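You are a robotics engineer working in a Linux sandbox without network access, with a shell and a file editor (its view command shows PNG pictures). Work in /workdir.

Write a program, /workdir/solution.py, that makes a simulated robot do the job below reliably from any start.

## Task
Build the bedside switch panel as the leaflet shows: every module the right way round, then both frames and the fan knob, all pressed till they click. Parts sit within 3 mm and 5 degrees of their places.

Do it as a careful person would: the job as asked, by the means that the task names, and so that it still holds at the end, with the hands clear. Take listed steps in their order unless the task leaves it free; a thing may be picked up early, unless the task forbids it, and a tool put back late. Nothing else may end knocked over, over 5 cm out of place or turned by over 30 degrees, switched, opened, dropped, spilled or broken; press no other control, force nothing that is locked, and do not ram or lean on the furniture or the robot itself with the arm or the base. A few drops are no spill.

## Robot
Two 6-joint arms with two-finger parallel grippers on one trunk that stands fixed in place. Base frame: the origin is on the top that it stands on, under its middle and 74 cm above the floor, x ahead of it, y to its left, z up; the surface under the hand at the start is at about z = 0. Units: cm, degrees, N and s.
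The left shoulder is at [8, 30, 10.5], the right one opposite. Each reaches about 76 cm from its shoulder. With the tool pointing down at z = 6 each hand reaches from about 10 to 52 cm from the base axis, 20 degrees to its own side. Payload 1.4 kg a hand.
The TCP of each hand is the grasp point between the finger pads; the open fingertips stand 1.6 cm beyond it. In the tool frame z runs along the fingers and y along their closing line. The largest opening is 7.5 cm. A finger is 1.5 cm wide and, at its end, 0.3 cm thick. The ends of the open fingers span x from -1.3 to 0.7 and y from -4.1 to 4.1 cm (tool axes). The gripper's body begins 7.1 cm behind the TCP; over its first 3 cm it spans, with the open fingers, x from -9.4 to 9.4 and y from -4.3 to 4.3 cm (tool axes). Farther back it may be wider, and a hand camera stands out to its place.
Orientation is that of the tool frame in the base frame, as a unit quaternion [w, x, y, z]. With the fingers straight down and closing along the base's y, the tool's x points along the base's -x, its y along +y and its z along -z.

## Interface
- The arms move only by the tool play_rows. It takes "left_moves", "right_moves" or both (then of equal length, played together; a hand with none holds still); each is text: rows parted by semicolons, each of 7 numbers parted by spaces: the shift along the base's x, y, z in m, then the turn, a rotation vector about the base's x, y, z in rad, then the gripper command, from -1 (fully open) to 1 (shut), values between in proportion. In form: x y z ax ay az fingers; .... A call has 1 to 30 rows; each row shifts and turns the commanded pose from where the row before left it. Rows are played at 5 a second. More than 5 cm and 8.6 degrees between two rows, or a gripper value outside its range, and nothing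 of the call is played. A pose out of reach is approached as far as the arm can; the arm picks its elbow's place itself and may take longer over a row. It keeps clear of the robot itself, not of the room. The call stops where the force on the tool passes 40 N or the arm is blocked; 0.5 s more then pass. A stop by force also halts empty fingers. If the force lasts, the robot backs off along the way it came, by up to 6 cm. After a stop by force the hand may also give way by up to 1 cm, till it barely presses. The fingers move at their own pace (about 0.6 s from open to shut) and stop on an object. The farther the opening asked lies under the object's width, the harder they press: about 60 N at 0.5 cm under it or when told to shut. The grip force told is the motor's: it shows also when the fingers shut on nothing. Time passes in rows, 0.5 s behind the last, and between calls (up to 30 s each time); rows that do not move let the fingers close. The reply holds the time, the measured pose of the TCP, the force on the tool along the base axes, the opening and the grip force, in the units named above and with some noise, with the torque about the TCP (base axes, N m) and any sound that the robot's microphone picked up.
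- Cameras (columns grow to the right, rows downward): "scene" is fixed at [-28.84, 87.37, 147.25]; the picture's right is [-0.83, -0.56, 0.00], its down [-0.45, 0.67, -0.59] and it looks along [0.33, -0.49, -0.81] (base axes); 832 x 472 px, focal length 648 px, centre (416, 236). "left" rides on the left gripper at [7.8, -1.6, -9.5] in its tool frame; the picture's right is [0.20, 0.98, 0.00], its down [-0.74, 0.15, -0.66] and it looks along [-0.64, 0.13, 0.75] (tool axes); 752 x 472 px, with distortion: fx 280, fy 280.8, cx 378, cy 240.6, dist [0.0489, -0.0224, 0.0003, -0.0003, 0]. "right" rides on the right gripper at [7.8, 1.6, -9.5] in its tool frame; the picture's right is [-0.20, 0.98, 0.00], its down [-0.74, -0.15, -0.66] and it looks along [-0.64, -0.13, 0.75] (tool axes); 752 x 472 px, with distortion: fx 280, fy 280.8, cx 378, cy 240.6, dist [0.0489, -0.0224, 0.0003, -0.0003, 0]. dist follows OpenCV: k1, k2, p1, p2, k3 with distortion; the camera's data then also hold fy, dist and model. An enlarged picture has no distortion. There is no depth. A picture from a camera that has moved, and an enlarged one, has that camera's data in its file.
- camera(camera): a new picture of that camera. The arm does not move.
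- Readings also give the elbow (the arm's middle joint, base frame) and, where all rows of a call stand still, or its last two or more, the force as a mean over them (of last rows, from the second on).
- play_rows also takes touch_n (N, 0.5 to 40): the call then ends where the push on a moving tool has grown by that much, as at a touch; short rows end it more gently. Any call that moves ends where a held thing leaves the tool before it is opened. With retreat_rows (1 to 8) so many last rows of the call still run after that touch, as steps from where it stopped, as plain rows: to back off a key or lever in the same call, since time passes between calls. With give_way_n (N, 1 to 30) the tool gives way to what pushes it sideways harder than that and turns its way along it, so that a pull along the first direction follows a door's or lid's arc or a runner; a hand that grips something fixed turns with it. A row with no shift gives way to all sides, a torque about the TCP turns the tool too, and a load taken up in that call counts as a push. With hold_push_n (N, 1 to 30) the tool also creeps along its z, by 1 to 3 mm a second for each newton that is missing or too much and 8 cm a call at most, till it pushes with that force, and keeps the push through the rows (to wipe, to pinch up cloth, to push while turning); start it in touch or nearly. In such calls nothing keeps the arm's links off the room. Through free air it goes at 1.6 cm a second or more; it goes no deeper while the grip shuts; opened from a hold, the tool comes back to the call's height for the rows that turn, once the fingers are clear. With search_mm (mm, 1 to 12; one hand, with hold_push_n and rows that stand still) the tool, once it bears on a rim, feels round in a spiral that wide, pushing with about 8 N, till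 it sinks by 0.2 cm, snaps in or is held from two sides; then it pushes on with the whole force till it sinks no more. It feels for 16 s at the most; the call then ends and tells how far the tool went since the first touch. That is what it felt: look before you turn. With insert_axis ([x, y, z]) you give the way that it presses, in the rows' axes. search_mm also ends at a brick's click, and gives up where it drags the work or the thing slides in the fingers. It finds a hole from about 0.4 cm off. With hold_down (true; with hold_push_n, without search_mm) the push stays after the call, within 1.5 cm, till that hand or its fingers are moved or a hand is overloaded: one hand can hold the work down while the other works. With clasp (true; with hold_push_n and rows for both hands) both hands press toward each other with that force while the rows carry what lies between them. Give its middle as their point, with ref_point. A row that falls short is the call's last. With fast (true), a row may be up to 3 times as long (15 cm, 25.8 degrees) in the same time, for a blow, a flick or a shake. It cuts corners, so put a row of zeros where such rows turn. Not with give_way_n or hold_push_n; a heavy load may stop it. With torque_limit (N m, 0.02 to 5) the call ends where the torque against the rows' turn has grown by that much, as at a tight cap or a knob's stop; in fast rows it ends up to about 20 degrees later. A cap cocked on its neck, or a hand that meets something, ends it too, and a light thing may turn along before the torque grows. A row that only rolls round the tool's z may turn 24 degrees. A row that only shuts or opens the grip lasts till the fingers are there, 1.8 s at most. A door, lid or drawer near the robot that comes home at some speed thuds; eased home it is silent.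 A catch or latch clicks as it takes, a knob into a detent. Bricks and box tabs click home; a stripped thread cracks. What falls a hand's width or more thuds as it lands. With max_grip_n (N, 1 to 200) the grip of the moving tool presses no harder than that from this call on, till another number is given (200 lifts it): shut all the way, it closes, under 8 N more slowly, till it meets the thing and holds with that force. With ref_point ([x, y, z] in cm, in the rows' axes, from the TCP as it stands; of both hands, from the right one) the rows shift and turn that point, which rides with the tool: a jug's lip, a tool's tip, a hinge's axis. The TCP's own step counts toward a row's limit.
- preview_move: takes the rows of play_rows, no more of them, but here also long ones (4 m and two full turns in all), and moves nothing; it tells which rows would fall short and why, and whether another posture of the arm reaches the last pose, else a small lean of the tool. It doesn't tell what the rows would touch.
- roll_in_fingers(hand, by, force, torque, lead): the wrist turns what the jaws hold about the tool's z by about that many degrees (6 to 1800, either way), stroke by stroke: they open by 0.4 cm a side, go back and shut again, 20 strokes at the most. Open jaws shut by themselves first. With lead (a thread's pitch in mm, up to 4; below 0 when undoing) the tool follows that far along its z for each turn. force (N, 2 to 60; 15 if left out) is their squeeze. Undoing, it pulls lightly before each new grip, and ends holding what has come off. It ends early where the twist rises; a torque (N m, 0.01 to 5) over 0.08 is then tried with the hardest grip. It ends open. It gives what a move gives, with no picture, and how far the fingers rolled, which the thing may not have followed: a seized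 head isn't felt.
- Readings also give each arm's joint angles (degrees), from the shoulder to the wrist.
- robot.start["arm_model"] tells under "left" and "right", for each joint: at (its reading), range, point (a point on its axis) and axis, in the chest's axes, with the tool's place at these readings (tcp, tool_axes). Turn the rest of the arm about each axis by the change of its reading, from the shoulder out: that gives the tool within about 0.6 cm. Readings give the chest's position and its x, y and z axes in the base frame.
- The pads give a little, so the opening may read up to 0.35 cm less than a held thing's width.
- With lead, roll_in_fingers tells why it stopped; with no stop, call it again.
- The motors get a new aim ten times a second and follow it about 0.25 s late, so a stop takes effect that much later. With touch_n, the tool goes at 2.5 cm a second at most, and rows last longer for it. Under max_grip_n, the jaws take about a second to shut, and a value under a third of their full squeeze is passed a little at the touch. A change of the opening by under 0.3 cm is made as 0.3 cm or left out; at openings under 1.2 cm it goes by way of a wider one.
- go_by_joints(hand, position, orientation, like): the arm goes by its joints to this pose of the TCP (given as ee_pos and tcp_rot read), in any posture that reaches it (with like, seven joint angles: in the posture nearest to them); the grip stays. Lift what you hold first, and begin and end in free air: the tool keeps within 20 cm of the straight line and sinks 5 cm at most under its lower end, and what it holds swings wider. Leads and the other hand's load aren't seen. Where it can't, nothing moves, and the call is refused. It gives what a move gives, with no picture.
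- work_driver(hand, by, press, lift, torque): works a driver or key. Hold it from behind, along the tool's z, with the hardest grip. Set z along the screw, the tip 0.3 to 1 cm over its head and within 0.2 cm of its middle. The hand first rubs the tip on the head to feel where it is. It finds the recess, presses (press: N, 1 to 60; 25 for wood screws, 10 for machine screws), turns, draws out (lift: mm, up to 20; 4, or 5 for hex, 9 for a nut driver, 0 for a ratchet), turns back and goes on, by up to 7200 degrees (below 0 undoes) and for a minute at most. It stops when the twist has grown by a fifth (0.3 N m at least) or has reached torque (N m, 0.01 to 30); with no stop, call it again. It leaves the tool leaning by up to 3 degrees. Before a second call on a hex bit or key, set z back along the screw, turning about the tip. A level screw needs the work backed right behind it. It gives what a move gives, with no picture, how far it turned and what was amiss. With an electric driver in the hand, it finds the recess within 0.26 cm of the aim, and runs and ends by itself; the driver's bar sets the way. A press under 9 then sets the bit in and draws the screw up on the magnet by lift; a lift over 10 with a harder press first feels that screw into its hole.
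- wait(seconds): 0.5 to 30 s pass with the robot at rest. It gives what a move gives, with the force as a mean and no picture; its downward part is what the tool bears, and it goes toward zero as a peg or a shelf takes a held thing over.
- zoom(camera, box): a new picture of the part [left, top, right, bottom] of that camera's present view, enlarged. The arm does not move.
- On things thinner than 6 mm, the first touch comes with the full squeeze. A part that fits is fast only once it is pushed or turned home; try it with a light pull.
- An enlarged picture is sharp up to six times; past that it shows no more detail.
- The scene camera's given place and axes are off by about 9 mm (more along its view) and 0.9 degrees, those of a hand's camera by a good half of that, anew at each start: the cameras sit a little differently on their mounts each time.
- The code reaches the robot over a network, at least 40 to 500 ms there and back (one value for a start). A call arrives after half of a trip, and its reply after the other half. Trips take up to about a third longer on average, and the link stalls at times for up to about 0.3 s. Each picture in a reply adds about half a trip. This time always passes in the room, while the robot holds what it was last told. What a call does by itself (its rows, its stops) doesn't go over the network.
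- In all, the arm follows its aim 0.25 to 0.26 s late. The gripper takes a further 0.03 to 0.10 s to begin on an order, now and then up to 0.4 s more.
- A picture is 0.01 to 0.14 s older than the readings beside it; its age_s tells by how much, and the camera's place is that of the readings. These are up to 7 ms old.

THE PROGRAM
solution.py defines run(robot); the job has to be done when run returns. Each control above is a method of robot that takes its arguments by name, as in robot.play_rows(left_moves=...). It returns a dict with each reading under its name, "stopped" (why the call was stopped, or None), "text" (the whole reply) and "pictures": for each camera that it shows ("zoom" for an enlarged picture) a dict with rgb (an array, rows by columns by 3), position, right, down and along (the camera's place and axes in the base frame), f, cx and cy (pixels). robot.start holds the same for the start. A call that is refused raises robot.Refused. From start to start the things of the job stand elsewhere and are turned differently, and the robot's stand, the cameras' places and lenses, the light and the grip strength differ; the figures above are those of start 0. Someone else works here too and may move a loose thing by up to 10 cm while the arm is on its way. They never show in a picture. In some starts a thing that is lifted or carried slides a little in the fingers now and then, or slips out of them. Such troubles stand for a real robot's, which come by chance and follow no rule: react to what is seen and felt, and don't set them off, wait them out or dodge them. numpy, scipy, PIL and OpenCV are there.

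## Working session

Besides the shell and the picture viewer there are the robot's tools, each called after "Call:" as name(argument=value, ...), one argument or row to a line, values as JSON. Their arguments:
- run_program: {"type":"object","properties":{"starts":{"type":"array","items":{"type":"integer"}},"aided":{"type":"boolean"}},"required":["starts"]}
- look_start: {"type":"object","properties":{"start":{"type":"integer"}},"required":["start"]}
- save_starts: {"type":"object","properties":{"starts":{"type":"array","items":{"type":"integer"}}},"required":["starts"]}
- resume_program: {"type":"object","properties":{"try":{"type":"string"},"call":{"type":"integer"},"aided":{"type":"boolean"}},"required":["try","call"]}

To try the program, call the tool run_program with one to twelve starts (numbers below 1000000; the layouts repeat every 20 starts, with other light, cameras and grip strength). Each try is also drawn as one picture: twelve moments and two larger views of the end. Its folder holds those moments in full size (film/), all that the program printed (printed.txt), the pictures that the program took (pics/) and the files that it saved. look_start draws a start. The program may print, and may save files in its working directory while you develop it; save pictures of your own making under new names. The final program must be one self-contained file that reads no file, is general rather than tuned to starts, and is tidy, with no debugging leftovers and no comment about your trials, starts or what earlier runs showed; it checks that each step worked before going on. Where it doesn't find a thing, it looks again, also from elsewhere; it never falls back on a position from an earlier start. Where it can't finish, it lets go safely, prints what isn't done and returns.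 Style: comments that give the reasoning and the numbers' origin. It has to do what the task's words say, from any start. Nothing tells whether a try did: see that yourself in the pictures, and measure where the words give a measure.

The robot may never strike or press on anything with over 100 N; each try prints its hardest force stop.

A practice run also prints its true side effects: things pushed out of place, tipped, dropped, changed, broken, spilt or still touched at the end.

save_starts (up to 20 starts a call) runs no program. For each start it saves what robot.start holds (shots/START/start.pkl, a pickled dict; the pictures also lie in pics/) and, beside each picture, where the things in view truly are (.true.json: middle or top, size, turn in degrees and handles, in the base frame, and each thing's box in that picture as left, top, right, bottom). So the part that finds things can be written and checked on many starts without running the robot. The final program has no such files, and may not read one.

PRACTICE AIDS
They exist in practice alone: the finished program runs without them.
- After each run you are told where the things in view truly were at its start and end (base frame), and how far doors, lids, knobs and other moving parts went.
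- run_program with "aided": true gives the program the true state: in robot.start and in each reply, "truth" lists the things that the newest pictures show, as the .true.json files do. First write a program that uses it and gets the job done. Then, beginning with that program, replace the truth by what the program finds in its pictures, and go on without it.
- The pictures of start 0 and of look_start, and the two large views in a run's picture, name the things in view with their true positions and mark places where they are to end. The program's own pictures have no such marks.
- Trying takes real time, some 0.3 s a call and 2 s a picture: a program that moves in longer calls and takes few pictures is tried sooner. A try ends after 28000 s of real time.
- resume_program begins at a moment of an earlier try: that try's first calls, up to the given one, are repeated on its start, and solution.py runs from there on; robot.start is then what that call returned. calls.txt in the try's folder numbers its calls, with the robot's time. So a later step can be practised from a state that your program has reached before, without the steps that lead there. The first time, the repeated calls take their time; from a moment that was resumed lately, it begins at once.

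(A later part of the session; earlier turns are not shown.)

```bash
cd /workdir && cat src/p1_geometry.py src/p2_models.py
```

```text
import itertools
from collections import Counter

import cv2
import numpy as np
from scipy import fft, ndimage
from scipy.optimize import least_squares, milp
from scipy.spatial.transform import Rotation

cv2.setNumThreads(1)

# ---------------------------------------------------------------- poses
# A pose is a 4 x 4 matrix, in cm. Most helpers also take stacks of poses.

X, Y, Z = range(3)
UP = np.array([0.0, 0.0, 1.0])


def spin(axis, degrees):
    """The turn about one coordinate axis."""
    angle = np.radians(degrees)
    i, j = (axis + 1) % 3, (axis + 2) % 3
    T = np.zeros(np.shape(angle) + (4, 4))
    T[..., axis, axis] = T[..., 3, 3] = 1
    T[..., i, i] = T[..., j, j] = np.cos(angle)
    T[..., j, i] = np.sin(angle)
    T[..., i, j] = -np.sin(angle)
    return T


def shift(x=0.0, y=0.0, z=0.0):
    T = np.zeros(np.broadcast(x, y, z).shape + (4, 4)) + np.eye(4)
    T[..., X, 3], T[..., Y, 3], T[..., Z, 3] = x, y, z
    return T


def pose(rotation, position):
    T = np.eye(4)
    T[:3, :3], T[:3, 3] = rotation, position
    return T


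def inv(T):
    return np.linalg.inv(T)


def apply(T, points):
    """Points (n x 3) carried by a pose or by each of a stack of poses."""
    return points @ np.swapaxes(T[..., :3, :3], -1, -2) + T[..., None, :3, 3]


def nudge(x):
    """The pose that six numbers stand for: a shift in cm and a rotation vector in degrees."""
    return pose(Rotation.from_rotvec(x[3:], degrees=True).as_matrix(), x[:3])


def gap(A, B):
    """The six numbers that lead from A to B, in A's axes."""
    D = inv(A) @ B
    return np.concatenate([D[..., :3, 3], Rotation.from_matrix(D[..., :3, :3]).as_rotvec(degrees=True)], -1)


def apart(A, B):
    """The distance (cm) and the angle (degrees) between two poses."""
    x = gap(A, B)
    return np.linalg.norm(x[..., :3], axis=-1), np.linalg.norm(x[..., 3:], axis=-1)


def wrap(degrees):
    return (degrees + 180.0) % 360.0 - 180.0


def heading(vector):
    return np.degrees(np.arctan2(vector[..., Y], vector[..., X]))


def tool_pose(position, yaw, lean=0.0):
    """Fingers down. At yaw 0 the camera is on the robot's side; a lean over 0 lowers the camera."""
    return shift(*position) @ spin(Z, yaw) @ spin(Y, 180.0 - lean)


# ---------------------------------------------------------------- the arms
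# Link lengths and ranges are those of robot.start["arm_model"], with the joints counted from the
# posture in which the upper arm stands upright and the rest points ahead.

SIDE = {"left": 1.0, "right": -1.0}
SHOULDER, UPPER_ARM, FOREARM, WRIST, HAND = 2.0, 26.4, (24.5, 6.0), 7.4, (4.4, 0.0, 16.63)
LOWEST = np.array([-148.0, -88.0, -62.0, -88.0, -88.0, -118.0])  # the elbow kept 14 degrees bent
HIGHEST = np.array([148.0, 118.0, 85.0, 88.0, 88.0, 118.0])
STIFFNESS = np.array([80.0, 80.0, 80.0, 10.0, 10.0, 10.0])  # N m a radian, measured by pressing on the panel


def arm_root(hand):
    return np.array([6.0, 30.0 * SIDE[hand], 10.5])


def links(hand, q):
    """The poses of shoulder, elbow, the two wrist joints and the tool at the joint angles q."""
    shoulder = shift(*arm_root(hand)) @ spin(Z, q[..., 0]) @ shift(SHOULDER) @ spin(Y, q[..., 1])
    elbow = shoulder @ shift(z=UPPER_ARM) @ spin(Y, q[..., 2])
    pitch = elbow @ shift(FOREARM[0], 0, FOREARM[1]) @ spin(Y, q[..., 3])
    roll = pitch @ shift(WRIST) @ spin(Z, q[..., 4]) @ spin(X, q[..., 5]) @ spin(Y, 90.0)
    return shoulder, elbow, pitch, roll, roll @ shift(*HAND)


def forward(hand, q):
    return links(hand, q)[-1]


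def inverse(hand, T):
    """The joint angles for a tool pose, elbow up. Out of reach, the elbow comes out of its range."""
    wrist = T[..., :3, 3] - T[..., :3, :3] @ HAND - arm_root(hand)
    swing = heading(wrist)
    M = spin(Z, -swing) @ T @ spin(Y, -90.0)
    pitch = np.arctan2(-M[..., 2, 0], M[..., 0, 0])
    out = np.hypot(wrist[..., X], wrist[..., Y]) - SHOULDER - WRIST * np.cos(pitch)
    up = wrist[..., Z] + WRIST * np.sin(pitch)
    reach, forearm = np.hypot(out, up), np.hypot(*FOREARM)

    def corner(a, b, opposite):
        return np.arccos(np.clip((a ** 2 + b ** 2 - opposite ** 2) / (2 * a * b), -1, 1))

    upper = np.arctan2(out, up) - corner(UPPER_ARM, reach, forearm)
    elbow = np.pi - corner(UPPER_ARM, forearm, reach) - np.arctan2(*FOREARM)
    rest = [upper, elbow, pitch - upper - elbow, np.arcsin(np.clip(M[..., 1, 0], -1, 1)),
            np.arctan2(-M[..., 1, 2], M[..., 1, 1])]
    return wrap(np.stack([swing, *np.degrees(rest)], -1))


def leeway(q):
    """How many degrees the joint nearest to its limit has left."""
    return np.minimum(q - LOWEST, HIGHEST - q).min(-1)


def give(hand, q, force):
    """How many degrees each joint's aim has to lie off for the tool to exert a force (N)."""
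    moved = (forward(hand, q + 0.01 * np.eye(6)) - forward(hand, q))[:, :3, 3] / 100  # metres
    return np.degrees(moved @ force / np.radians(0.01) / STIFFNESS)


def weight_torques(hand, q):
    """The torque (N m) of the arm's weight about each joint, from rough link masses."""
    shoulder, elbow, pitch, roll, tool = links(hand, q)
    at = [T[..., :3, 3] for T in (shoulder, elbow, pitch, roll)]
    masses = [(1.5, (at[0] + at[1]) / 2), (1.0, (at[1] + at[2]) / 2), (0.5, (at[2] + at[3]) / 2),
              (0.4, at[3]), (0.7, at[3] + roll[..., :3, :3] @ [0.5, 0.0, 8.0])]
    axes = [shoulder[..., :3, Y]] * 3 + [pitch[..., :3, Z], tool[..., :3, Z]]
    torques = [sum(0.0981 * kg * (np.cross(UP, centre - point) * axis).sum(-1) for kg, centre in masses[joint:])
               for joint, (point, axis) in enumerate(zip(at + at[3:], axes))]
    return np.stack([0 * torques[0], *torques], -1)


# ---------------------------------------------------------------- shapes of the things
# Sizes in cm, measured by fitting these shapes to close pictures. Every shape has its origin in
# the middle of its top face, z out of that face and y the way its mark has to point.

class Shape:
    """Boxes (for hiding and for clearance) and edges (for fitting to pictures).

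    An edge is its two ends and the outward normals of the two faces that meet in it. It shows where
    one of these faces does; a rounded edge shows only as an outline, where just one of them does.
    """

    def __init__(self, boxes, edges, spacing, rounded=()):
        self.boxes = np.array(boxes, float)
        self.edges = np.array(list(edges) + list(rounded), float)
        self.corners = np.array([corner for box in self.boxes for corner in itertools.product(*box.T)])
        self.middle = (self.corners.min(0) + self.corners.max(0)) / 2
        self.radius = np.linalg.norm(self.corners - self.middle, axis=1).max()
        self.spacing = spacing
        run = self.edges[:, 1] - self.edges[:, 0]
        length = np.linalg.norm(run, axis=1)
        counts = np.maximum(1, np.round(length / spacing)).astype(int)
        index = np.repeat(np.arange(len(counts)), counts)
        part = np.concatenate([(np.arange(count) + 0.5) / count for count in counts])
        self.points = self.edges[index, 0] + part[:, None] * run[index]
        self.along = (run / length[:, None])[index]
        self.normals = self.edges[index, 2:]
        self.rounded = index >= len(edges)


def box(width, length, low, high, x=0.0, y=0.0):
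    return [(x - width / 2, y - length / 2, low), (x + width / 2, y + length / 2, high)]


def box_edges(corners, inward=False):
    corners, axes, edges = np.array(corners), np.eye(3), []
    for k, a, b in itertools.product(range(3), (0, 1), (0, 1)):
        i, j = (k + 1) % 3, (k + 2) % 3
        ends = [end[k] * axes[k] + corners[a, i] * axes[i] + corners[b, j] * axes[j] for end in corners]
        normals = np.array([(2 * a - 1) * axes[i], (2 * b - 1) * axes[j]])
        edges.append([*ends, *(normals * [-1, -1, 1] if inward else normals)])
    return edges


def line_loop(points, z):
    """The outline of something drawn on a face that looks up."""
    points = [(x, y, z) for x, y in points]
    return [[a, b, UP, UP] for a, b in zip(points, points[1:] + points[:1])]


def rectangle(width, length, z, x=0.0, y=0.0):
    return line_loop([(x + i * width / 2, y + j * length / 2) for i, j in ((-1, -1), (1, -1), (1, 1), (-1, 1))], z)


def top_and_sides(edges, z):
    """Leaves out the edges that lie at height z, where one box sits against another."""
    return [edge for edge in edges if not edge[0][Z] == edge[1][Z] == z]


def module_shape(width, body_width, shaft=0.0):
    cap, body = box(width, CAP_LENGTH, -CAP_HEIGHT, 0), box(body_width, BODY_LENGTH, -MODULE_HEIGHT, -CAP_HEIGHT)
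    edges = box_edges(cap) + top_and_sides(box_edges(body), -CAP_HEIGHT)
    return Shape([cap, body] + [box(0.6, 0.6, 0, shaft)] * (shaft > 0), edges, 0.35)


def frame_shape():
    (width, length), (inner_width, inner_length) = FRAME_OUTER, FRAME_INNER
    bars = [box(width, (length - inner_length) / 2, -FRAME_HEIGHT, 0, y=side * (length + inner_length) / 4)
            for side in (-1, 1)]
    bars += [box((width - inner_width) / 2, length, -FRAME_HEIGHT, 0, x=side * (width + inner_width) / 4)
             for side in (-1, 1)]
    edges = box_edges(box(width, length, -FRAME_HEIGHT, 0))
    edges += box_edges(box(inner_width, inner_length, -FRAME_HEIGHT, 0), inward=True)
    return Shape(bars, edges, 0.6)


def knob_shape():
    """A cylinder with a chamfer round its top."""
    ring = spin(Z, np.arange(24) * 15.0)[:, :3, X]
    rims, sides = [], []
    for before, here, after in zip(np.roll(ring, 1, 0), ring, np.roll(ring, -1, 0)):
        ends, out = np.array([here, after]), (here + after) / 2
        top = (KNOB_RADIUS - KNOB_CHAMFER) * ends
        shoulder, foot = (KNOB_RADIUS * ends - depth * UP for depth in (KNOB_CHAMFER, KNOB_HEIGHT))
        rims += [[*top, out + UP, UP], [*shoulder, out, out + UP], [*foot, out, -UP]]
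        sides.append([shoulder[0], foot[0], before + here, here + after])
    slabs = [box(2 * KNOB_RADIUS * np.cos(a), 2 * KNOB_RADIUS * np.sin(a), -KNOB_HEIGHT, -KNOB_CHAMFER)
             for a in np.radians([20, 45, 70])]
    return Shape(slabs + [box(1.7, 1.7, -KNOB_HEIGHT, 0)], rims, 0.35, sides)


def panel_shape(fitted=()):
    """The panel with its arrow and slots, and with the parts (shape and seat) that are in it so far."""
    boxes = [box(20.0, 19.0, -PANEL_TOP, 0)]
    edges = top_and_sides(box_edges(boxes[0]), -PANEL_TOP) + line_loop([(-1.15, -7.7), (0, -9.2), (1.15, -7.7)], 0)
    for _, u, v, ways in SLOTS:
        edges += rectangle(ways * PITCH - WALL, SLOT_LENGTH, RIM, u * PITCH, v * ROW)
    for shape, seat in fitted:
        boxes += list(shape.boxes + seat[:3, 3])
        edges += [edge + np.outer([1, 1, 0, 0], seat[:3, 3]) for edge in shape.edges if not edge[:2, Z].any()]
    return Shape(boxes, edges, 0.5)


def board_shape():
    """A board with the two rests of its frame; its y points away from the robot."""
    plate = box(22.0, 26.0, -BOARD_TOP, 0)
    return Shape([plate] + [box(0.8, 7.2, 0, REST_TOP - BOARD_TOP, x, 8.5) for x in (-4.5, 4.5)], box_edges(plate), 1.0)


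CAP_LENGTH, CAP_HEIGHT, BODY_LENGTH, MODULE_HEIGHT = 4.45, 1.06, 3.75, 3.21
FRAME_OUTER, FRAME_INNER, FRAME_HEIGHT = (15.6, 5.8), (13.47, 4.68), 0.93
KNOB_RADIUS, KNOB_HEIGHT, KNOB_CHAMFER = 1.4, 1.8, 0.15
PANEL_TOP, RIM, PITCH, ROW, WALL, SLOT_LENGTH = 4.0, 0.2, 2.225, 4.3, 0.24, 3.93
BOARD_TOP, REST_TOP = 0.8, 1.6
LYING, ON_END = 86.0, 81.0  # how far a module on its side or end is turned, its cap being wider than its body

# The leaflet's steps 2 to 5, in their order. With the panel's arrow towards the reader: the kind,
# its place from left to right in pitches, its row (1 is the far one) and how many ways it takes.
# Within a step they are taken so that none has to go in between two others.
SLOTS = [("regulator", 0.0, 1, 2), ("lamp", -1.5, 1, 1), ("lamp", -2.5, 1, 1),
         ("privacy", 1.5, 1, 1), ("lamp", 2.5, 1, 1),
         ("blank", -0.5, -1, 1), ("service", -1.5, -1, 1), ("charger", -2.5, -1, 1),
         ("lamp", 0.5, -1, 1), ("socket", 2.0, -1, 2)]

SINGLE, SOCKET, REGULATOR = module_shape(2.12, 1.78), module_shape(4.36, 4.02), module_shape(4.36, 4.02, 1.1)
FRAME, KNOB, PANEL, BOARD = frame_shape(), knob_shape(), panel_shape(), board_shape()

# A finger's outline as its own camera sees it, traced in the pictures: up the outer front edge, over
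# the tip and back along the inner rear edge. In the tool's axes, y counted from the finger's face.
FINGER_OUTLINE = np.array([(0.59, 2.35, -5.06), (0.59, 1.31, -2.56), (0.58, 0.73, -1.08), (0.58, 0.3, 1.45),
                           (0.57, 0.01, 1.53), (-0.61, -0.03, 1.44), (-2.97, 0.08, -1.1), (-5.98, 0.38, -3.7)])
FINGER_ROOT = np.array([(x, y, z) for x in (0.7, -9.5) for y in (0.3, 2.5) for z in (-5.3, -7.0)])
TIP, FULL_OPENING = 1.55, 7.5


def both_fingers(points, opening):
    return [(points + [0, opening / 2, 0]) * [1, side, 1] for side in (1, -1)]


OPEN_FINGERS = Shape([box(0, 0, 0, 0)], [[a, b, (1, 0, -1), (1, 0, -1)]
                                         for line in both_fingers(FINGER_OUTLINE, FULL_OPENING)
                                         for a, b in zip(line, line[1:])], 0.25)
```

```bash
cd /workdir && cat src/p3_vision.py src/p4_calib.py
```

```text
# ---------------------------------------------------------------- fitting shapes to pictures

class Thing:
    """A shape at a pose in the base frame."""

    def __init__(self, shape, T, kind=None):
        self.shape, self.T, self.kind = shape, T, kind
        self.sure = False  # of which way its mark points

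    @property
    def middle(self):
        return apply(self.T, self.shape.middle[None])[0]


class View:
    """A picture with the camera's pose (T) and a mask of what the fingers leave in sight."""

    def __init__(self, picture, hand, opening):
        self.hand, self.opening, self.rgb = hand, opening, picture["rgb"]
        self.image = self.rgb.astype(np.float32) + 12  # the 12 levels damp the grain in ratios
        self.focal = np.array([picture["f"], picture.get("fy", picture["f"])])
        self.centre = np.array([picture["cx"], picture["cy"]]) - 0.5
        self.distortion = picture.get("dist", (0.0, 0.0))[:2]
        axes = np.stack([picture["right"], picture["down"], picture["along"]], 1)
        self.T = self.told = pose(Rotation.from_matrix(axes).as_matrix(), picture["position"])
        self.white = np.ones(3, np.float32)
        self.clear = np.pad(np.ones(np.subtract(self.rgb.shape[:2], 6), np.uint8), 3)

    def blur(self):
        """The lens's blur in pixels, by how much a further blur of 1.5 flattens the strongest steps."""
        light = self.image.mean(-1) ** 2
        fine, coarse = (np.hypot(*np.gradient(image)) for image in (light, cv2.GaussianBlur(light, (0, 0), 1.5)))
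        steps = (coarse > np.percentile(coarse, 98)) & (fine >= 0.9 * cv2.dilate(fine, np.ones((3, 3))))
        return 1.5 / np.sqrt(np.median(fine[steps] / coarse[steps]) ** 2 - 1)

    def sharpen(self, blur):
        """Makes a soft picture about as crisp as the sharpest cameras' 0.68 pixels, so that scores compare."""
        detail = self.image - cv2.GaussianBlur(self.image, (0, 0), 1)
        self.image = np.maximum(self.image + 2.5 * max(float(blur) ** 2 - 0.68 ** 2, 0) * detail, 0.7 * self.image)

    def mask_fingers(self, seat):
        self.T = seat
        tips, roots = both_fingers(FINGER_OUTLINE[2:7], self.opening), both_fingers(FINGER_ROOT, self.opening)
        pieces = tips + [np.r_[tip[[0, -1]], root] for tip, root in zip(tips, roots)]
        for piece in pieces + [np.concatenate(roots)[1::2]]:
            hull = cv2.convexHull(self.project(piece).astype(np.int32))
            cv2.fillPoly(self.clear, [hull], 0)
            cv2.polylines(self.clear, [hull], True, 0, 9)

    def project(self, points):
        local = (points - self.T[:3, 3]) @ self.T[:3, :3]
        ray = local[..., :2] / np.maximum(local[..., 2:], 0.1)
        square = np.minimum((ray ** 2).sum(-1, keepdims=True), 3.0)  # the picture's corner is at 2.5
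        return ray * (1 + self.distortion[0] * square + self.distortion[1] * square ** 2) * self.focal + self.centre

    def sample(self, pixels, image=None, border=cv2.BORDER_REPLICATE):
        grid = pixels.astype(np.float32).reshape(len(pixels), -1, 2)
        image = self.image if image is None else image
        return cv2.remap(image, grid, None, cv2.INTER_LINEAR, borderMode=border).reshape(*pixels.shape[:-1], -1)

    def shows(self, points, things):
        """Which points are in the picture and hidden neither by the fingers nor by the things."""
        shown = self.sample(self.project(points), self.clear, cv2.BORDER_CONSTANT)[:, 0] > 0
        for thing in things:
            back = inv(thing.T)
            local = apply(back, points)
            ray = apply(back, self.T[None, :3, 3]) - local + 1e-9
            # Boxes are shrunk a little, so that they don't hide their own edges.
            ends = (thing.shape.boxes[:, :, None] + np.array([0.03, -0.03])[:, None, None] - local) / ray
            enters, leaves = ends.min(1).max(-1), ends.max(1).min(-1)
            shown &= ~((leaves > np.maximum(enters, 0)) & (enters < 1)).any(0)
        return shown


def edges_in_sight(view, thing, others):
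    shape = thing.shape
    to_eye = apply(inv(thing.T), view.T[None, :3, 3]) - shape.points
    facing = (shape.normals * to_eye[:, None]).sum(-1) > 0
    index = np.flatnonzero(np.where(shape.rounded, facing[:, 0] != facing[:, 1], facing.any(1)))
    if len(index) == 0:
        return index
    return index[view.shows(apply(thing.T, shape.points[index]), [thing, *others])]


def probe(view, thing, index, reach):
    """Looks across each edge point, `reach` cm either way, for the three strongest steps in colour.

    Gives their offsets in pixels, their strengths, how the point moves across its edge with each
    of the pose's six numbers, and the pixels per cm there.
    """
    points, along = thing.shape.points[index], thing.shape.along[index]
    moves = [np.broadcast_to(axis, points.shape) for axis in np.eye(3)]
    moves += [np.radians(np.cross(axis, points)) for axis in np.eye(3)] + [along]
    pixels = view.project(apply(thing.T, points))
    flow = (view.project(apply(thing.T, points + 1e-3 * np.array(moves))) - pixels) / 1e-3
    tangent = flow[6] / (np.linalg.norm(flow[6], axis=1, keepdims=True) + 1e-9)
    normal = tangent[:, ::-1] * [-1, 1]
    slopes = (flow[:6] * normal).sum(-1).T
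    scale = np.linalg.norm(slopes[:, :3], axis=1)
    half = int(np.clip(reach * np.median(scale), 2, 40)) + 2
    steps = np.arange(-half, half + 1.0)
    spread = np.linspace(-0.4, 0.4, 5)[:, None, None] * thing.shape.spacing * flow[6]
    profile = view.sample((pixels + spread)[:, :, None] + steps[:, None] * normal[:, None]).mean(0)
    light = profile ** 2  # about the light itself, in which a lens blurs both sides of a step alike
    contrast = np.linalg.norm(light[:, 2:] - light[:, :-2], axis=-1)
    before, here, after = contrast[:, :-2], contrast[:, 1:-1], contrast[:, 2:]
    peak = (here >= before) & (here > after)
    offsets = steps[2:-2] + 0.5 * peak * (before - after) / np.minimum(before - 2 * here + after, -1e-6)
    # As a ratio a step is as strong in shadow as in light; 0.25 in its logarithm stands well over the grain.
    # A thin line, such as a rocker's outline, has one colour on both sides; a millimetre further out tells.
    at, millimetre = np.arange(2, len(steps) - 2), max(1, round(0.1 * np.median(scale)))
    ratio = np.min([(np.log(profile.take(at + k, 1, mode="clip") / profile.take(at - k, 1, mode="clip")) ** 2).sum(-1)
                    for k in (1, millimetre)], axis=0)
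    strength = peak * ratio / (ratio + 0.25 ** 2)
    best = np.argsort(-strength, axis=1)[:, :3]
    return np.take_along_axis(offsets, best, 1), np.take_along_axis(strength, best, 1), slopes, scale


class Fit:
    """A pose found by `fit`: how well it matches (0 to 1), on how many points, how firmly."""

    def __init__(self, T, score=0.0, count=0, information=np.zeros((6, 6))):
        self.T, self.score, self.count, self.information = T, score, count, information
        # For choosing between poses: one that shows fewer edges is not better for that. Chance alone scores 0.3.
        self.evidence = count * (score - 0.3)


def fit(shape, T, views, others, reaches, slack):
    """Moves a shape from the pose T till its edges lie on the pictures' edges.

    Each round searches as far as the next of `reaches` (cm). `slack` is how far the pose is
    expected to be off, as a covariance of its six numbers.
    """
    thing, stiffness = Thing(shape, T), inv(slack)
    for reach in reaches:
        sights = [(view, edges_in_sight(view, thing, others)) for view in views]
        found = [probe(view, thing, index, reach) for view, index in sights if len(index) > 3]
        if not found:
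            return Fit(T)
        offsets, strength, slopes, scale = (np.concatenate(part) for part in zip(*found))
        strayed, x = gap(T, thing.T), np.zeros(6)
        for part in (0.5, 0.35, 0.25):
            width = np.maximum(part * reach * scale, 0.6)[:, None]
            pull = strength * np.exp(-0.5 * ((offsets - (slopes @ x)[:, None]) / width) ** 2)
            total = pull.sum(1) + 1e-9
            aim = (pull * offsets).sum(1) / total
            weighted = slopes.T * (total / (total + 0.3) / width[:, 0] ** 2)
            information = weighted @ slopes
            x = np.linalg.solve(information + stiffness, weighted @ aim - stiffness @ strayed)
        thing.T = thing.T @ nudge(x)
    width = np.maximum(0.06 * scale, 0.8)[:, None]
    match = (strength * np.exp(-0.5 * ((offsets - (slopes @ x)[:, None]) / width) ** 2)).max(1)
    return Fit(thing.T, match.mean(), len(match), information)


def slack_of(T, along, up, tilt, turn):
    """The covariance for a thing that lies on a level face: cm along and up, degrees of tilt and turn."""
    axes = np.kron(np.eye(2), T[:3, :3])
    return axes.T @ np.diag(np.square([along, along, up, tilt, tilt, turn])) @ axes


def plan_view(views, area, z, cell, feature):
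    """A feature of the pictures, laid on the plane at height z and averaged over the views."""
    xs, ys = (np.arange(low, high, cell) for low, high in zip(*area))
    points = np.stack([*np.meshgrid(xs, ys, indexing="ij"), np.full((len(xs), len(ys)), z)], -1).astype(np.float32)
    field, total = 0.0, 0.0
    for view in views:
        pixels, ray = view.project(points), view.T[:3, 3] - points
        # A view counts by how finely it shows the cell: in full from about 20 cm, looking down.
        weight = np.minimum(1, 20 * ray[..., Z] / (ray ** 2).sum(-1))
        weight *= cv2.erode(view.sample(pixels, view.clear, cv2.BORDER_CONSTANT), np.ones((3, 3)))
        field = field + weight * feature(np.log(view.sample(pixels) / view.white))
        total = total + weight
    return field / (total + 0.15)


def edginess(plan):
    """Each cell's edge as a complex number of twice its direction's angle, so that both signs of a
    step add up over the views, while grain, moving shadows and edges at other heights cancel out."""
    plan = cv2.GaussianBlur(plan, (0, 0), 0.6)
    slope = np.gradient(plan, axis=0) + 1j * np.gradient(plan, axis=1)
    return -(slope ** 2).sum(-1) / ((np.abs(slope) ** 2).sum(-1) + 0.1 ** 2)


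def woodiness(plan):
    """Over 0 on the boards, whose red is more than 1.5 times their blue."""
    return np.clip((plan[..., 0] - plan[..., 2] - 0.4) / 0.15, -0.7, 1)


def best_matches(field, area, cell, points, directions, yaws, count):
    """The level poses at which a pattern of points best matches a field; with `directions`, of edges."""
    size = [fft.next_fast_len(n + int(np.abs(points[:, :2]).max() * 1.5 / cell)) for n in field.shape]
    spectrum = fft.fft2(field.astype(np.complex64), size)
    scores = np.empty((len(yaws), *field.shape), np.float32)
    for k, yaw in enumerate(yaws):
        pattern = np.zeros(size, np.complex64)
        cells = np.round(apply(spin(Z, yaw), points)[:, :2] / cell).astype(int)
        np.add.at(pattern, tuple(cells.T), 1 if directions is None else np.exp(2j * np.radians(directions + yaw)))
        scores[k] = fft.ifft2(spectrum * np.conj(fft.fft2(pattern))).real[:field.shape[0], :field.shape[1]]
    peaks = np.argwhere([here == cv2.dilate(scores[[k - 1, k, (k + 1) % len(yaws)]].max(0), np.ones((7, 7)))
                         for k, here in enumerate(scores)])
    peaks = peaks[np.argsort(-scores[tuple(peaks.T)])[:count]]
    return [shift(area[0][X] + i * cell, area[0][Y] + j * cell) @ spin(Z, yaws[k]) for k, i, j in peaks]


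def search(shape, rest, views, area, yaws, cell, count):
    """The likeliest poses of a shape that lies as in `rest`, by the edges of its top."""
    points, along = apply(rest, shape.points), shape.along @ rest[:3, :3].T
    top = (np.abs(along[:, Z]) < 0.2) & (points[:, Z] > points[:, Z].max() - 0.5)
    field = ndimage.gaussian_filter(plan_view(views, area, points[top, Z].mean(), cell, edginess), 1.0)
    return [T @ rest for T in best_matches(field, area, cell, points[top], heading(along[top]), yaws, count)]


def search_turns(shape, turns, views, centre, count):
    """The likeliest poses of a shape that lies in any of the turns, with its middle within 3 cm of a point.

    In each view the shape's edges are slid over a plane that faces the camera; the views' matches are
    then added up along their lines of sight.
    """
    cell = 0.2
    size = fft.next_fast_len(int(2 * (shape.radius + 3.5) / cell))
    places = centre + np.mgrid[-3:3.1:0.3, -3:3.1:0.3, -2.1:2.2:0.3].reshape(3, -1).T
    grid = (np.moveaxis(np.indices((size, size)), 0, -1) - size // 2) * cell
    planes = []
    for view in views:
        eye = view.T[:3, 3]
        axes = np.linalg.svd([centre - eye])[2][1:]
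        pixels = view.project(centre + grid @ axes)
        clear = cv2.erode(view.sample(pixels, view.clear, cv2.BORDER_CONSTANT)[..., 0], np.ones((3, 3)))
        field = ndimage.gaussian_filter(edginess(np.log(view.sample(pixels))) * clear, 1.0)
        planes.append((eye, axes, fft.fft2(field.astype(np.complex64))))

    def onto(points, eye, axes):
        ray = points - eye
        return ray @ axes.T * ((centre - eye) @ (centre - eye) / (ray @ (centre - eye)))[..., None] / cell

    best = []
    for chunk in np.array_split(turns, len(turns) * size ** 2 // 500000 + 1):
        points, scores = centre + apply(chunk, shape.points - shape.middle), 0
        for eye, axes, spectrum in planes:
            facing = np.einsum("nij,ni,mkj->nmk", chunk[:, :3, :3], eye - centre + 0 * chunk[:, :3, 3], shape.normals) > 0
            shown = np.where(shape.rounded, facing[..., 0] != facing[..., 1], facing.any(-1))
            cells = onto(points, eye, axes)
            run = (onto(points + 0.1 * apply(chunk, shape.along), eye, axes) - cells) @ [1, 1j]
            weight = shown * run ** 2 / (abs(run) + 1e-6)  # an edge that is foreshortened counts the less
            pattern = np.zeros((len(chunk), size, size), np.complex64)
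            i, j = np.moveaxis(np.round(cells).astype(int) % size, -1, 0)
            np.add.at(pattern, (np.arange(len(chunk))[:, None], i, j), weight / abs(weight).sum(1, keepdims=True))
            i, j = (np.round(onto(places, eye, axes)).astype(int).T + size // 2) % size
            scores = scores + fft.ifft2(spectrum * np.conj(fft.fft2(pattern))).real[:, i, j]
        best += zip(scores.max(1), shift(*places[scores.argmax(1)].T) @ chunk @ shift(*-shape.middle))
    poses = []
    for _, T in sorted(best, key=lambda option: -option[0]):
        if len(poses) < count and all(abs(apply(T, shape.corners) - apply(other, shape.corners)).max() > 1.2 for other in poses):
            poses.append(T)
    return poses


# ---------------------------------------------------------------- where the hands truly are

class Calibration:
    """What parts an arm's readings from the truth: an offset and a sag in each joint, the place of
    the arm's root, and the camera's seat on the hand."""

    # Spreads of the offsets (degrees), the root (cm) and of the turn that the fingers leave open in the
    # seat (degrees). The robot's description has the hand up to 6 degrees off but only some millimetres,
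    # so the large offsets are in the wrist.
    SPREAD = np.array([0.7, 0.6, 0.6, 3.0, 1.5, 3.0] + [0.3, 0.3, 0.5] + [0.3] * 3)
    SAG = np.array([0, 0.05, 0.08, 0.5, 0.5, 0.5])  # degrees per N m, fitted to looks from all over the reach

    def __init__(self, hand, start, told_seat):
        self.hand, self.start, self.told_seat, self.finger_seat = hand, start, told_seat, told_seat
        self.white, self.blur = None, None
        self.set_errors(np.zeros(len(self.SPREAD)))

    def set_errors(self, errors):
        self.errors, self.seat = errors, nudge(np.r_[0, 0, 0, errors[9:]]) @ self.finger_seat
        # The root is counted from where it would leave the hand's first position true.
        q = inverse(self.hand, self.start)
        self.root = shift(*(self.start - forward(self.hand, q + self.bend(q)))[:3, 3] + errors[6:9])

    def find_seat(self, views):
        """Finds the camera's seat from where the open fingers stand in its pictures."""
        for view in views:
            view.T = self.told_seat
        guesses = [shift(x, y, z) for x, y, z in itertools.product((-0.4, 0.4), repeat=3)]
        slack = np.diag(np.square([0.6] * 3 + [0.001] * 3))
        found = max((fit(OPEN_FINGERS, T, views[:3], [], (0.8, 0.5, 0.3), slack) for T in guesses),
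                    key=lambda found: found.score)
        found = fit(OPEN_FINGERS, found.T, views, [], (0.3, 0.2, 0.15), slack)
        self.finger_seat = inv(found.T) @ self.told_seat
        self.set_errors(self.errors)
        return found.score

    def find_tone(self, views):
        """Measures the camera's blur, and takes the table's colour, the bulk of the bright pixels, as its white."""
        self.blur = np.median([view.blur() for view in views])
        pixels = np.concatenate([view.image[::8, ::8].reshape(-1, 3) for view in views])
        blue = pixels[:, 2]
        self.white = np.median(pixels[(blue > np.percentile(blue, 75)) & (blue < np.percentile(blue, 97))], axis=0)

    def bend(self, q):
        return self.errors[:6] + self.SAG * weight_torques(self.hand, q)

    def true(self, read):
        """The true pose of the tool for a pose that is read."""
        q = inverse(self.hand, read)
        return self.root @ forward(self.hand, q + self.bend(q))

    def joints(self, T):
        """The joint angles that are read when the tool truly is at T."""
        q = inverse(self.hand, inv(self.root) @ T)
        return q - self.bend(q)

    def rough_joints(self, T):
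        """The same without the sag: good to half a degree, and quick for many poses."""
        return inverse(self.hand, inv(self.root) @ T) - self.errors[:6]

    def camera(self, told):
        """The true pose of the camera for a pose that a picture tells."""
        return self.true(told @ inv(self.told_seat)) @ self.seat

    def prepare(self, view):
        view.sharpen(self.blur)
        view.mask_fingers(self.seat)
        view.T, view.white = self.camera(view.told), self.white
        return view


class Sighting:
    """A landmark as one view shows it: its pose from the camera, and a weight for that pose."""

    def __init__(self, view, landmark, found):
        self.view, self.landmark, self.seen = view, landmark, inv(view.T) @ found.T
        # Play in the joints leaves each view about 0.05 cm and 0.15 degrees off on its own.
        lever = np.eye(6)
        lever[:3, 3:] = np.radians(np.cross(np.eye(3), inv(self.seen)[:3, 3]))
        play = lever @ np.diag(np.square([0.05] * 3 + [0.15] * 3)) @ lever.T
        values, vectors = np.linalg.eigh(inv(inv(found.information + 1e-6 * np.eye(6)) + play))
        self.weight = np.sqrt(np.abs(values))[:, None] * vectors.T


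def adjust(calibrations, sightings):
    """Finds the arms' errors and the landmarks' places on the table that best explain all sightings.

    Gives each sighting's misfit, in units of its own spread.
    """
    landmarks = list(dict.fromkeys(sighting.landmark for sighting in sightings))
    places, size = [landmark.T for landmark in landmarks], len(Calibration.SPREAD)
    told = np.array([sighting.view.told for sighting in sightings])
    seen = np.array([sighting.seen for sighting in sightings])
    weights = np.array([sighting.weight for sighting in sightings])
    hands = np.array([sighting.view.hand for sighting in sightings])

    def misfits(x):
        cameras = told.copy()
        for calibration, errors in zip(calibrations, x[:2 * size].reshape(2, size)):
            calibration.set_errors(errors * Calibration.SPREAD)
            mine = hands == calibration.hand
            cameras[mine] = calibration.camera(told[mine])
        for landmark, place, (ahead, left, turn) in zip(landmarks, places, x[2 * size:].reshape(-1, 3)):
            landmark.T = place @ shift(ahead, left) @ spin(Z, turn)
        gaps = gap(cameras @ seen, np.array([sighting.landmark.T for sighting in sightings]))
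        return (weights @ gaps[..., None])[..., 0]

    def residuals(x):
        errors = misfits(x)
        # A sighting that is far off is a wrong one, and is given ever less say.
        errors /= (1 + (errors ** 2).sum(1, keepdims=True) / 16) ** 0.25
        return np.r_[errors.ravel(), x[:2 * size], x[2 * size:] / 10]

    start = np.concatenate([c.errors / Calibration.SPREAD for c in calibrations] + [np.zeros(3 * len(landmarks))])
    return np.linalg.norm(misfits(least_squares(residuals, start, ftol=1e-4).x), axis=1)


def level(T, z):
    """The pose T laid flat at height z."""
    return shift(*T[:2, 3], z) @ spin(Z, heading(T[:3, X]))


def best_fit(shape, poses, views, others, reaches, spreads):
    fits = [fit(shape, T, views, others, reaches, slack_of(T, *spreads)) for T in poses]
    return max(fits, key=lambda found: found.score * min(1, found.count / 60))


def find_panel(view, hints):
    """The empty panel in one view whose camera may still be 2 cm and 6 degrees off."""
    reaches, spreads = (1.5, 1.0, 0.7, 0.5, 0.3, 0.2, 0.2), (2.0, 1.5, 5.0, 4.0)
    poses = search(PANEL, shift(z=PANEL_TOP), [view], ((10, -25), (50, 25)), np.arange(0, 360, 4.0), 0.25, 10)
    best = best_fit(PANEL, poses + hints, [view], [], reaches, spreads)
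    # The slots repeat, so a fit can lock a pitch off, or half a turn.
    for _ in range(2):
        poses = [best.T @ spin(Z, turn) @ shift(step * PITCH, rise)
                 for turn in (0, 180) for step, rise in ((0, 0), (-1, 0), (1, 0), (0, -0.7), (0, 0.7))]
        best = max(best, best_fit(PANEL, poses, [view], [], reaches, spreads), key=lambda found: found.score)
    return best


def near(views, point, distance=40.0):
    return [view for view in views if np.linalg.norm(view.T[:3, 3] - point) < distance]


def find_board(views, hand, panel):
    """The board on one hand's side: roughly by its wood, then by its edges."""
    area = ((8, 0), (58, 52)) if hand == "left" else ((8, -52), (58, 0))
    mine = [view for view in views if view.hand == hand]
    wood = plan_view(mine, area, BOARD_TOP, 0.4, woodiness)
    inside = np.mgrid[-10.9:11:0.2, -12.9:13:0.2, 0:1].reshape(3, -1).T
    flat = best_matches(wood, area, 0.4, inside, None, np.arange(-180, 0, 3.0), 1)[0]
    poses = [flat @ shift(x, y, BOARD_TOP) for x in (-0.6, 0, 0.6) for y in (-0.6, 0, 0.6)]
    found = best_fit(BOARD, poses, mine, [panel], (0.8, 0.5, 0.3, 0.3), (1.0, 0.05, 0.1, 2.0))
    return Thing(BOARD, level(found.T, BOARD_TOP), "board")


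def calibrate(calibrations, views):
    """Calibrates both arms on the panel and the boards. Gives these, or None if the views disagree."""
    def settle(sightings):
        misfits = adjust(list(calibrations.values()), sightings)
        for view in views:
            view.T = calibrations[view.hand].camera(view.told)
        return misfits

    def sight(landmarks, reaches, spreads):
        fits = [(view, mark, fit(mark.shape, mark.T, [view], [other for other in landmarks if other is not mark],
                                 reaches, slack_of(mark.T, *spreads)))
                for mark in landmarks for view in near(views, mark.middle)]
        return [Sighting(view, mark, found) for view, mark, found in fits
                if found.count > 45 and found.score > (0.55 if mark.shape is PANEL else 0.45)]

    for hand, calibration in calibrations.items():
        mine = [view for view in views if view.hand == hand]
        calibration.find_seat(mine)
        calibration.find_tone(mine)
        for view in mine:
            calibration.prepare(view)
    # Views of the panel are tried till each hand has one that leaves no doubt.
    first, best = {}, dict.fromkeys(SIDE, 0.55)
    for view in sorted(views, key=lambda view: np.hypot(*(view.T[:2, 3] - (15, 0)))):
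        if best[view.hand] < 0.78:
            found = find_panel(view, [found.T for _, found in first.values()])
            if found.score > best[view.hand] and found.count > 170:
                first[view.hand], best[view.hand] = (view, found), found.score
    if len(first) < 2:
        return None
    panel = Thing(PANEL, level(first["left"][1].T, PANEL_TOP), "panel")
    settle([Sighting(view, panel, found) for view, found in first.values()])
    settle(sight([panel], (0.8, 0.6, 0.4, 0.3, 0.2), (0.7, 0.5, 1.5, 1.5)))
    landmarks = [panel] + [find_board(views, hand, panel) for hand in SIDE]
    settle(sight(landmarks, (0.5, 0.3, 0.2), (0.3, 0.2, 0.7, 0.7)))
    sightings = sight(landmarks, (0.3, 0.2), (0.2, 0.15, 0.5, 0.5))
    misfits = settle(sightings)
    agreed = [s.view.hand for s, misfit in zip(sightings, misfits) if s.landmark is panel and misfit < 6]
    calibrate.info = misfits, agreed
    return landmarks if min(agreed.count(hand) for hand in SIDE) >= 3 else None
```

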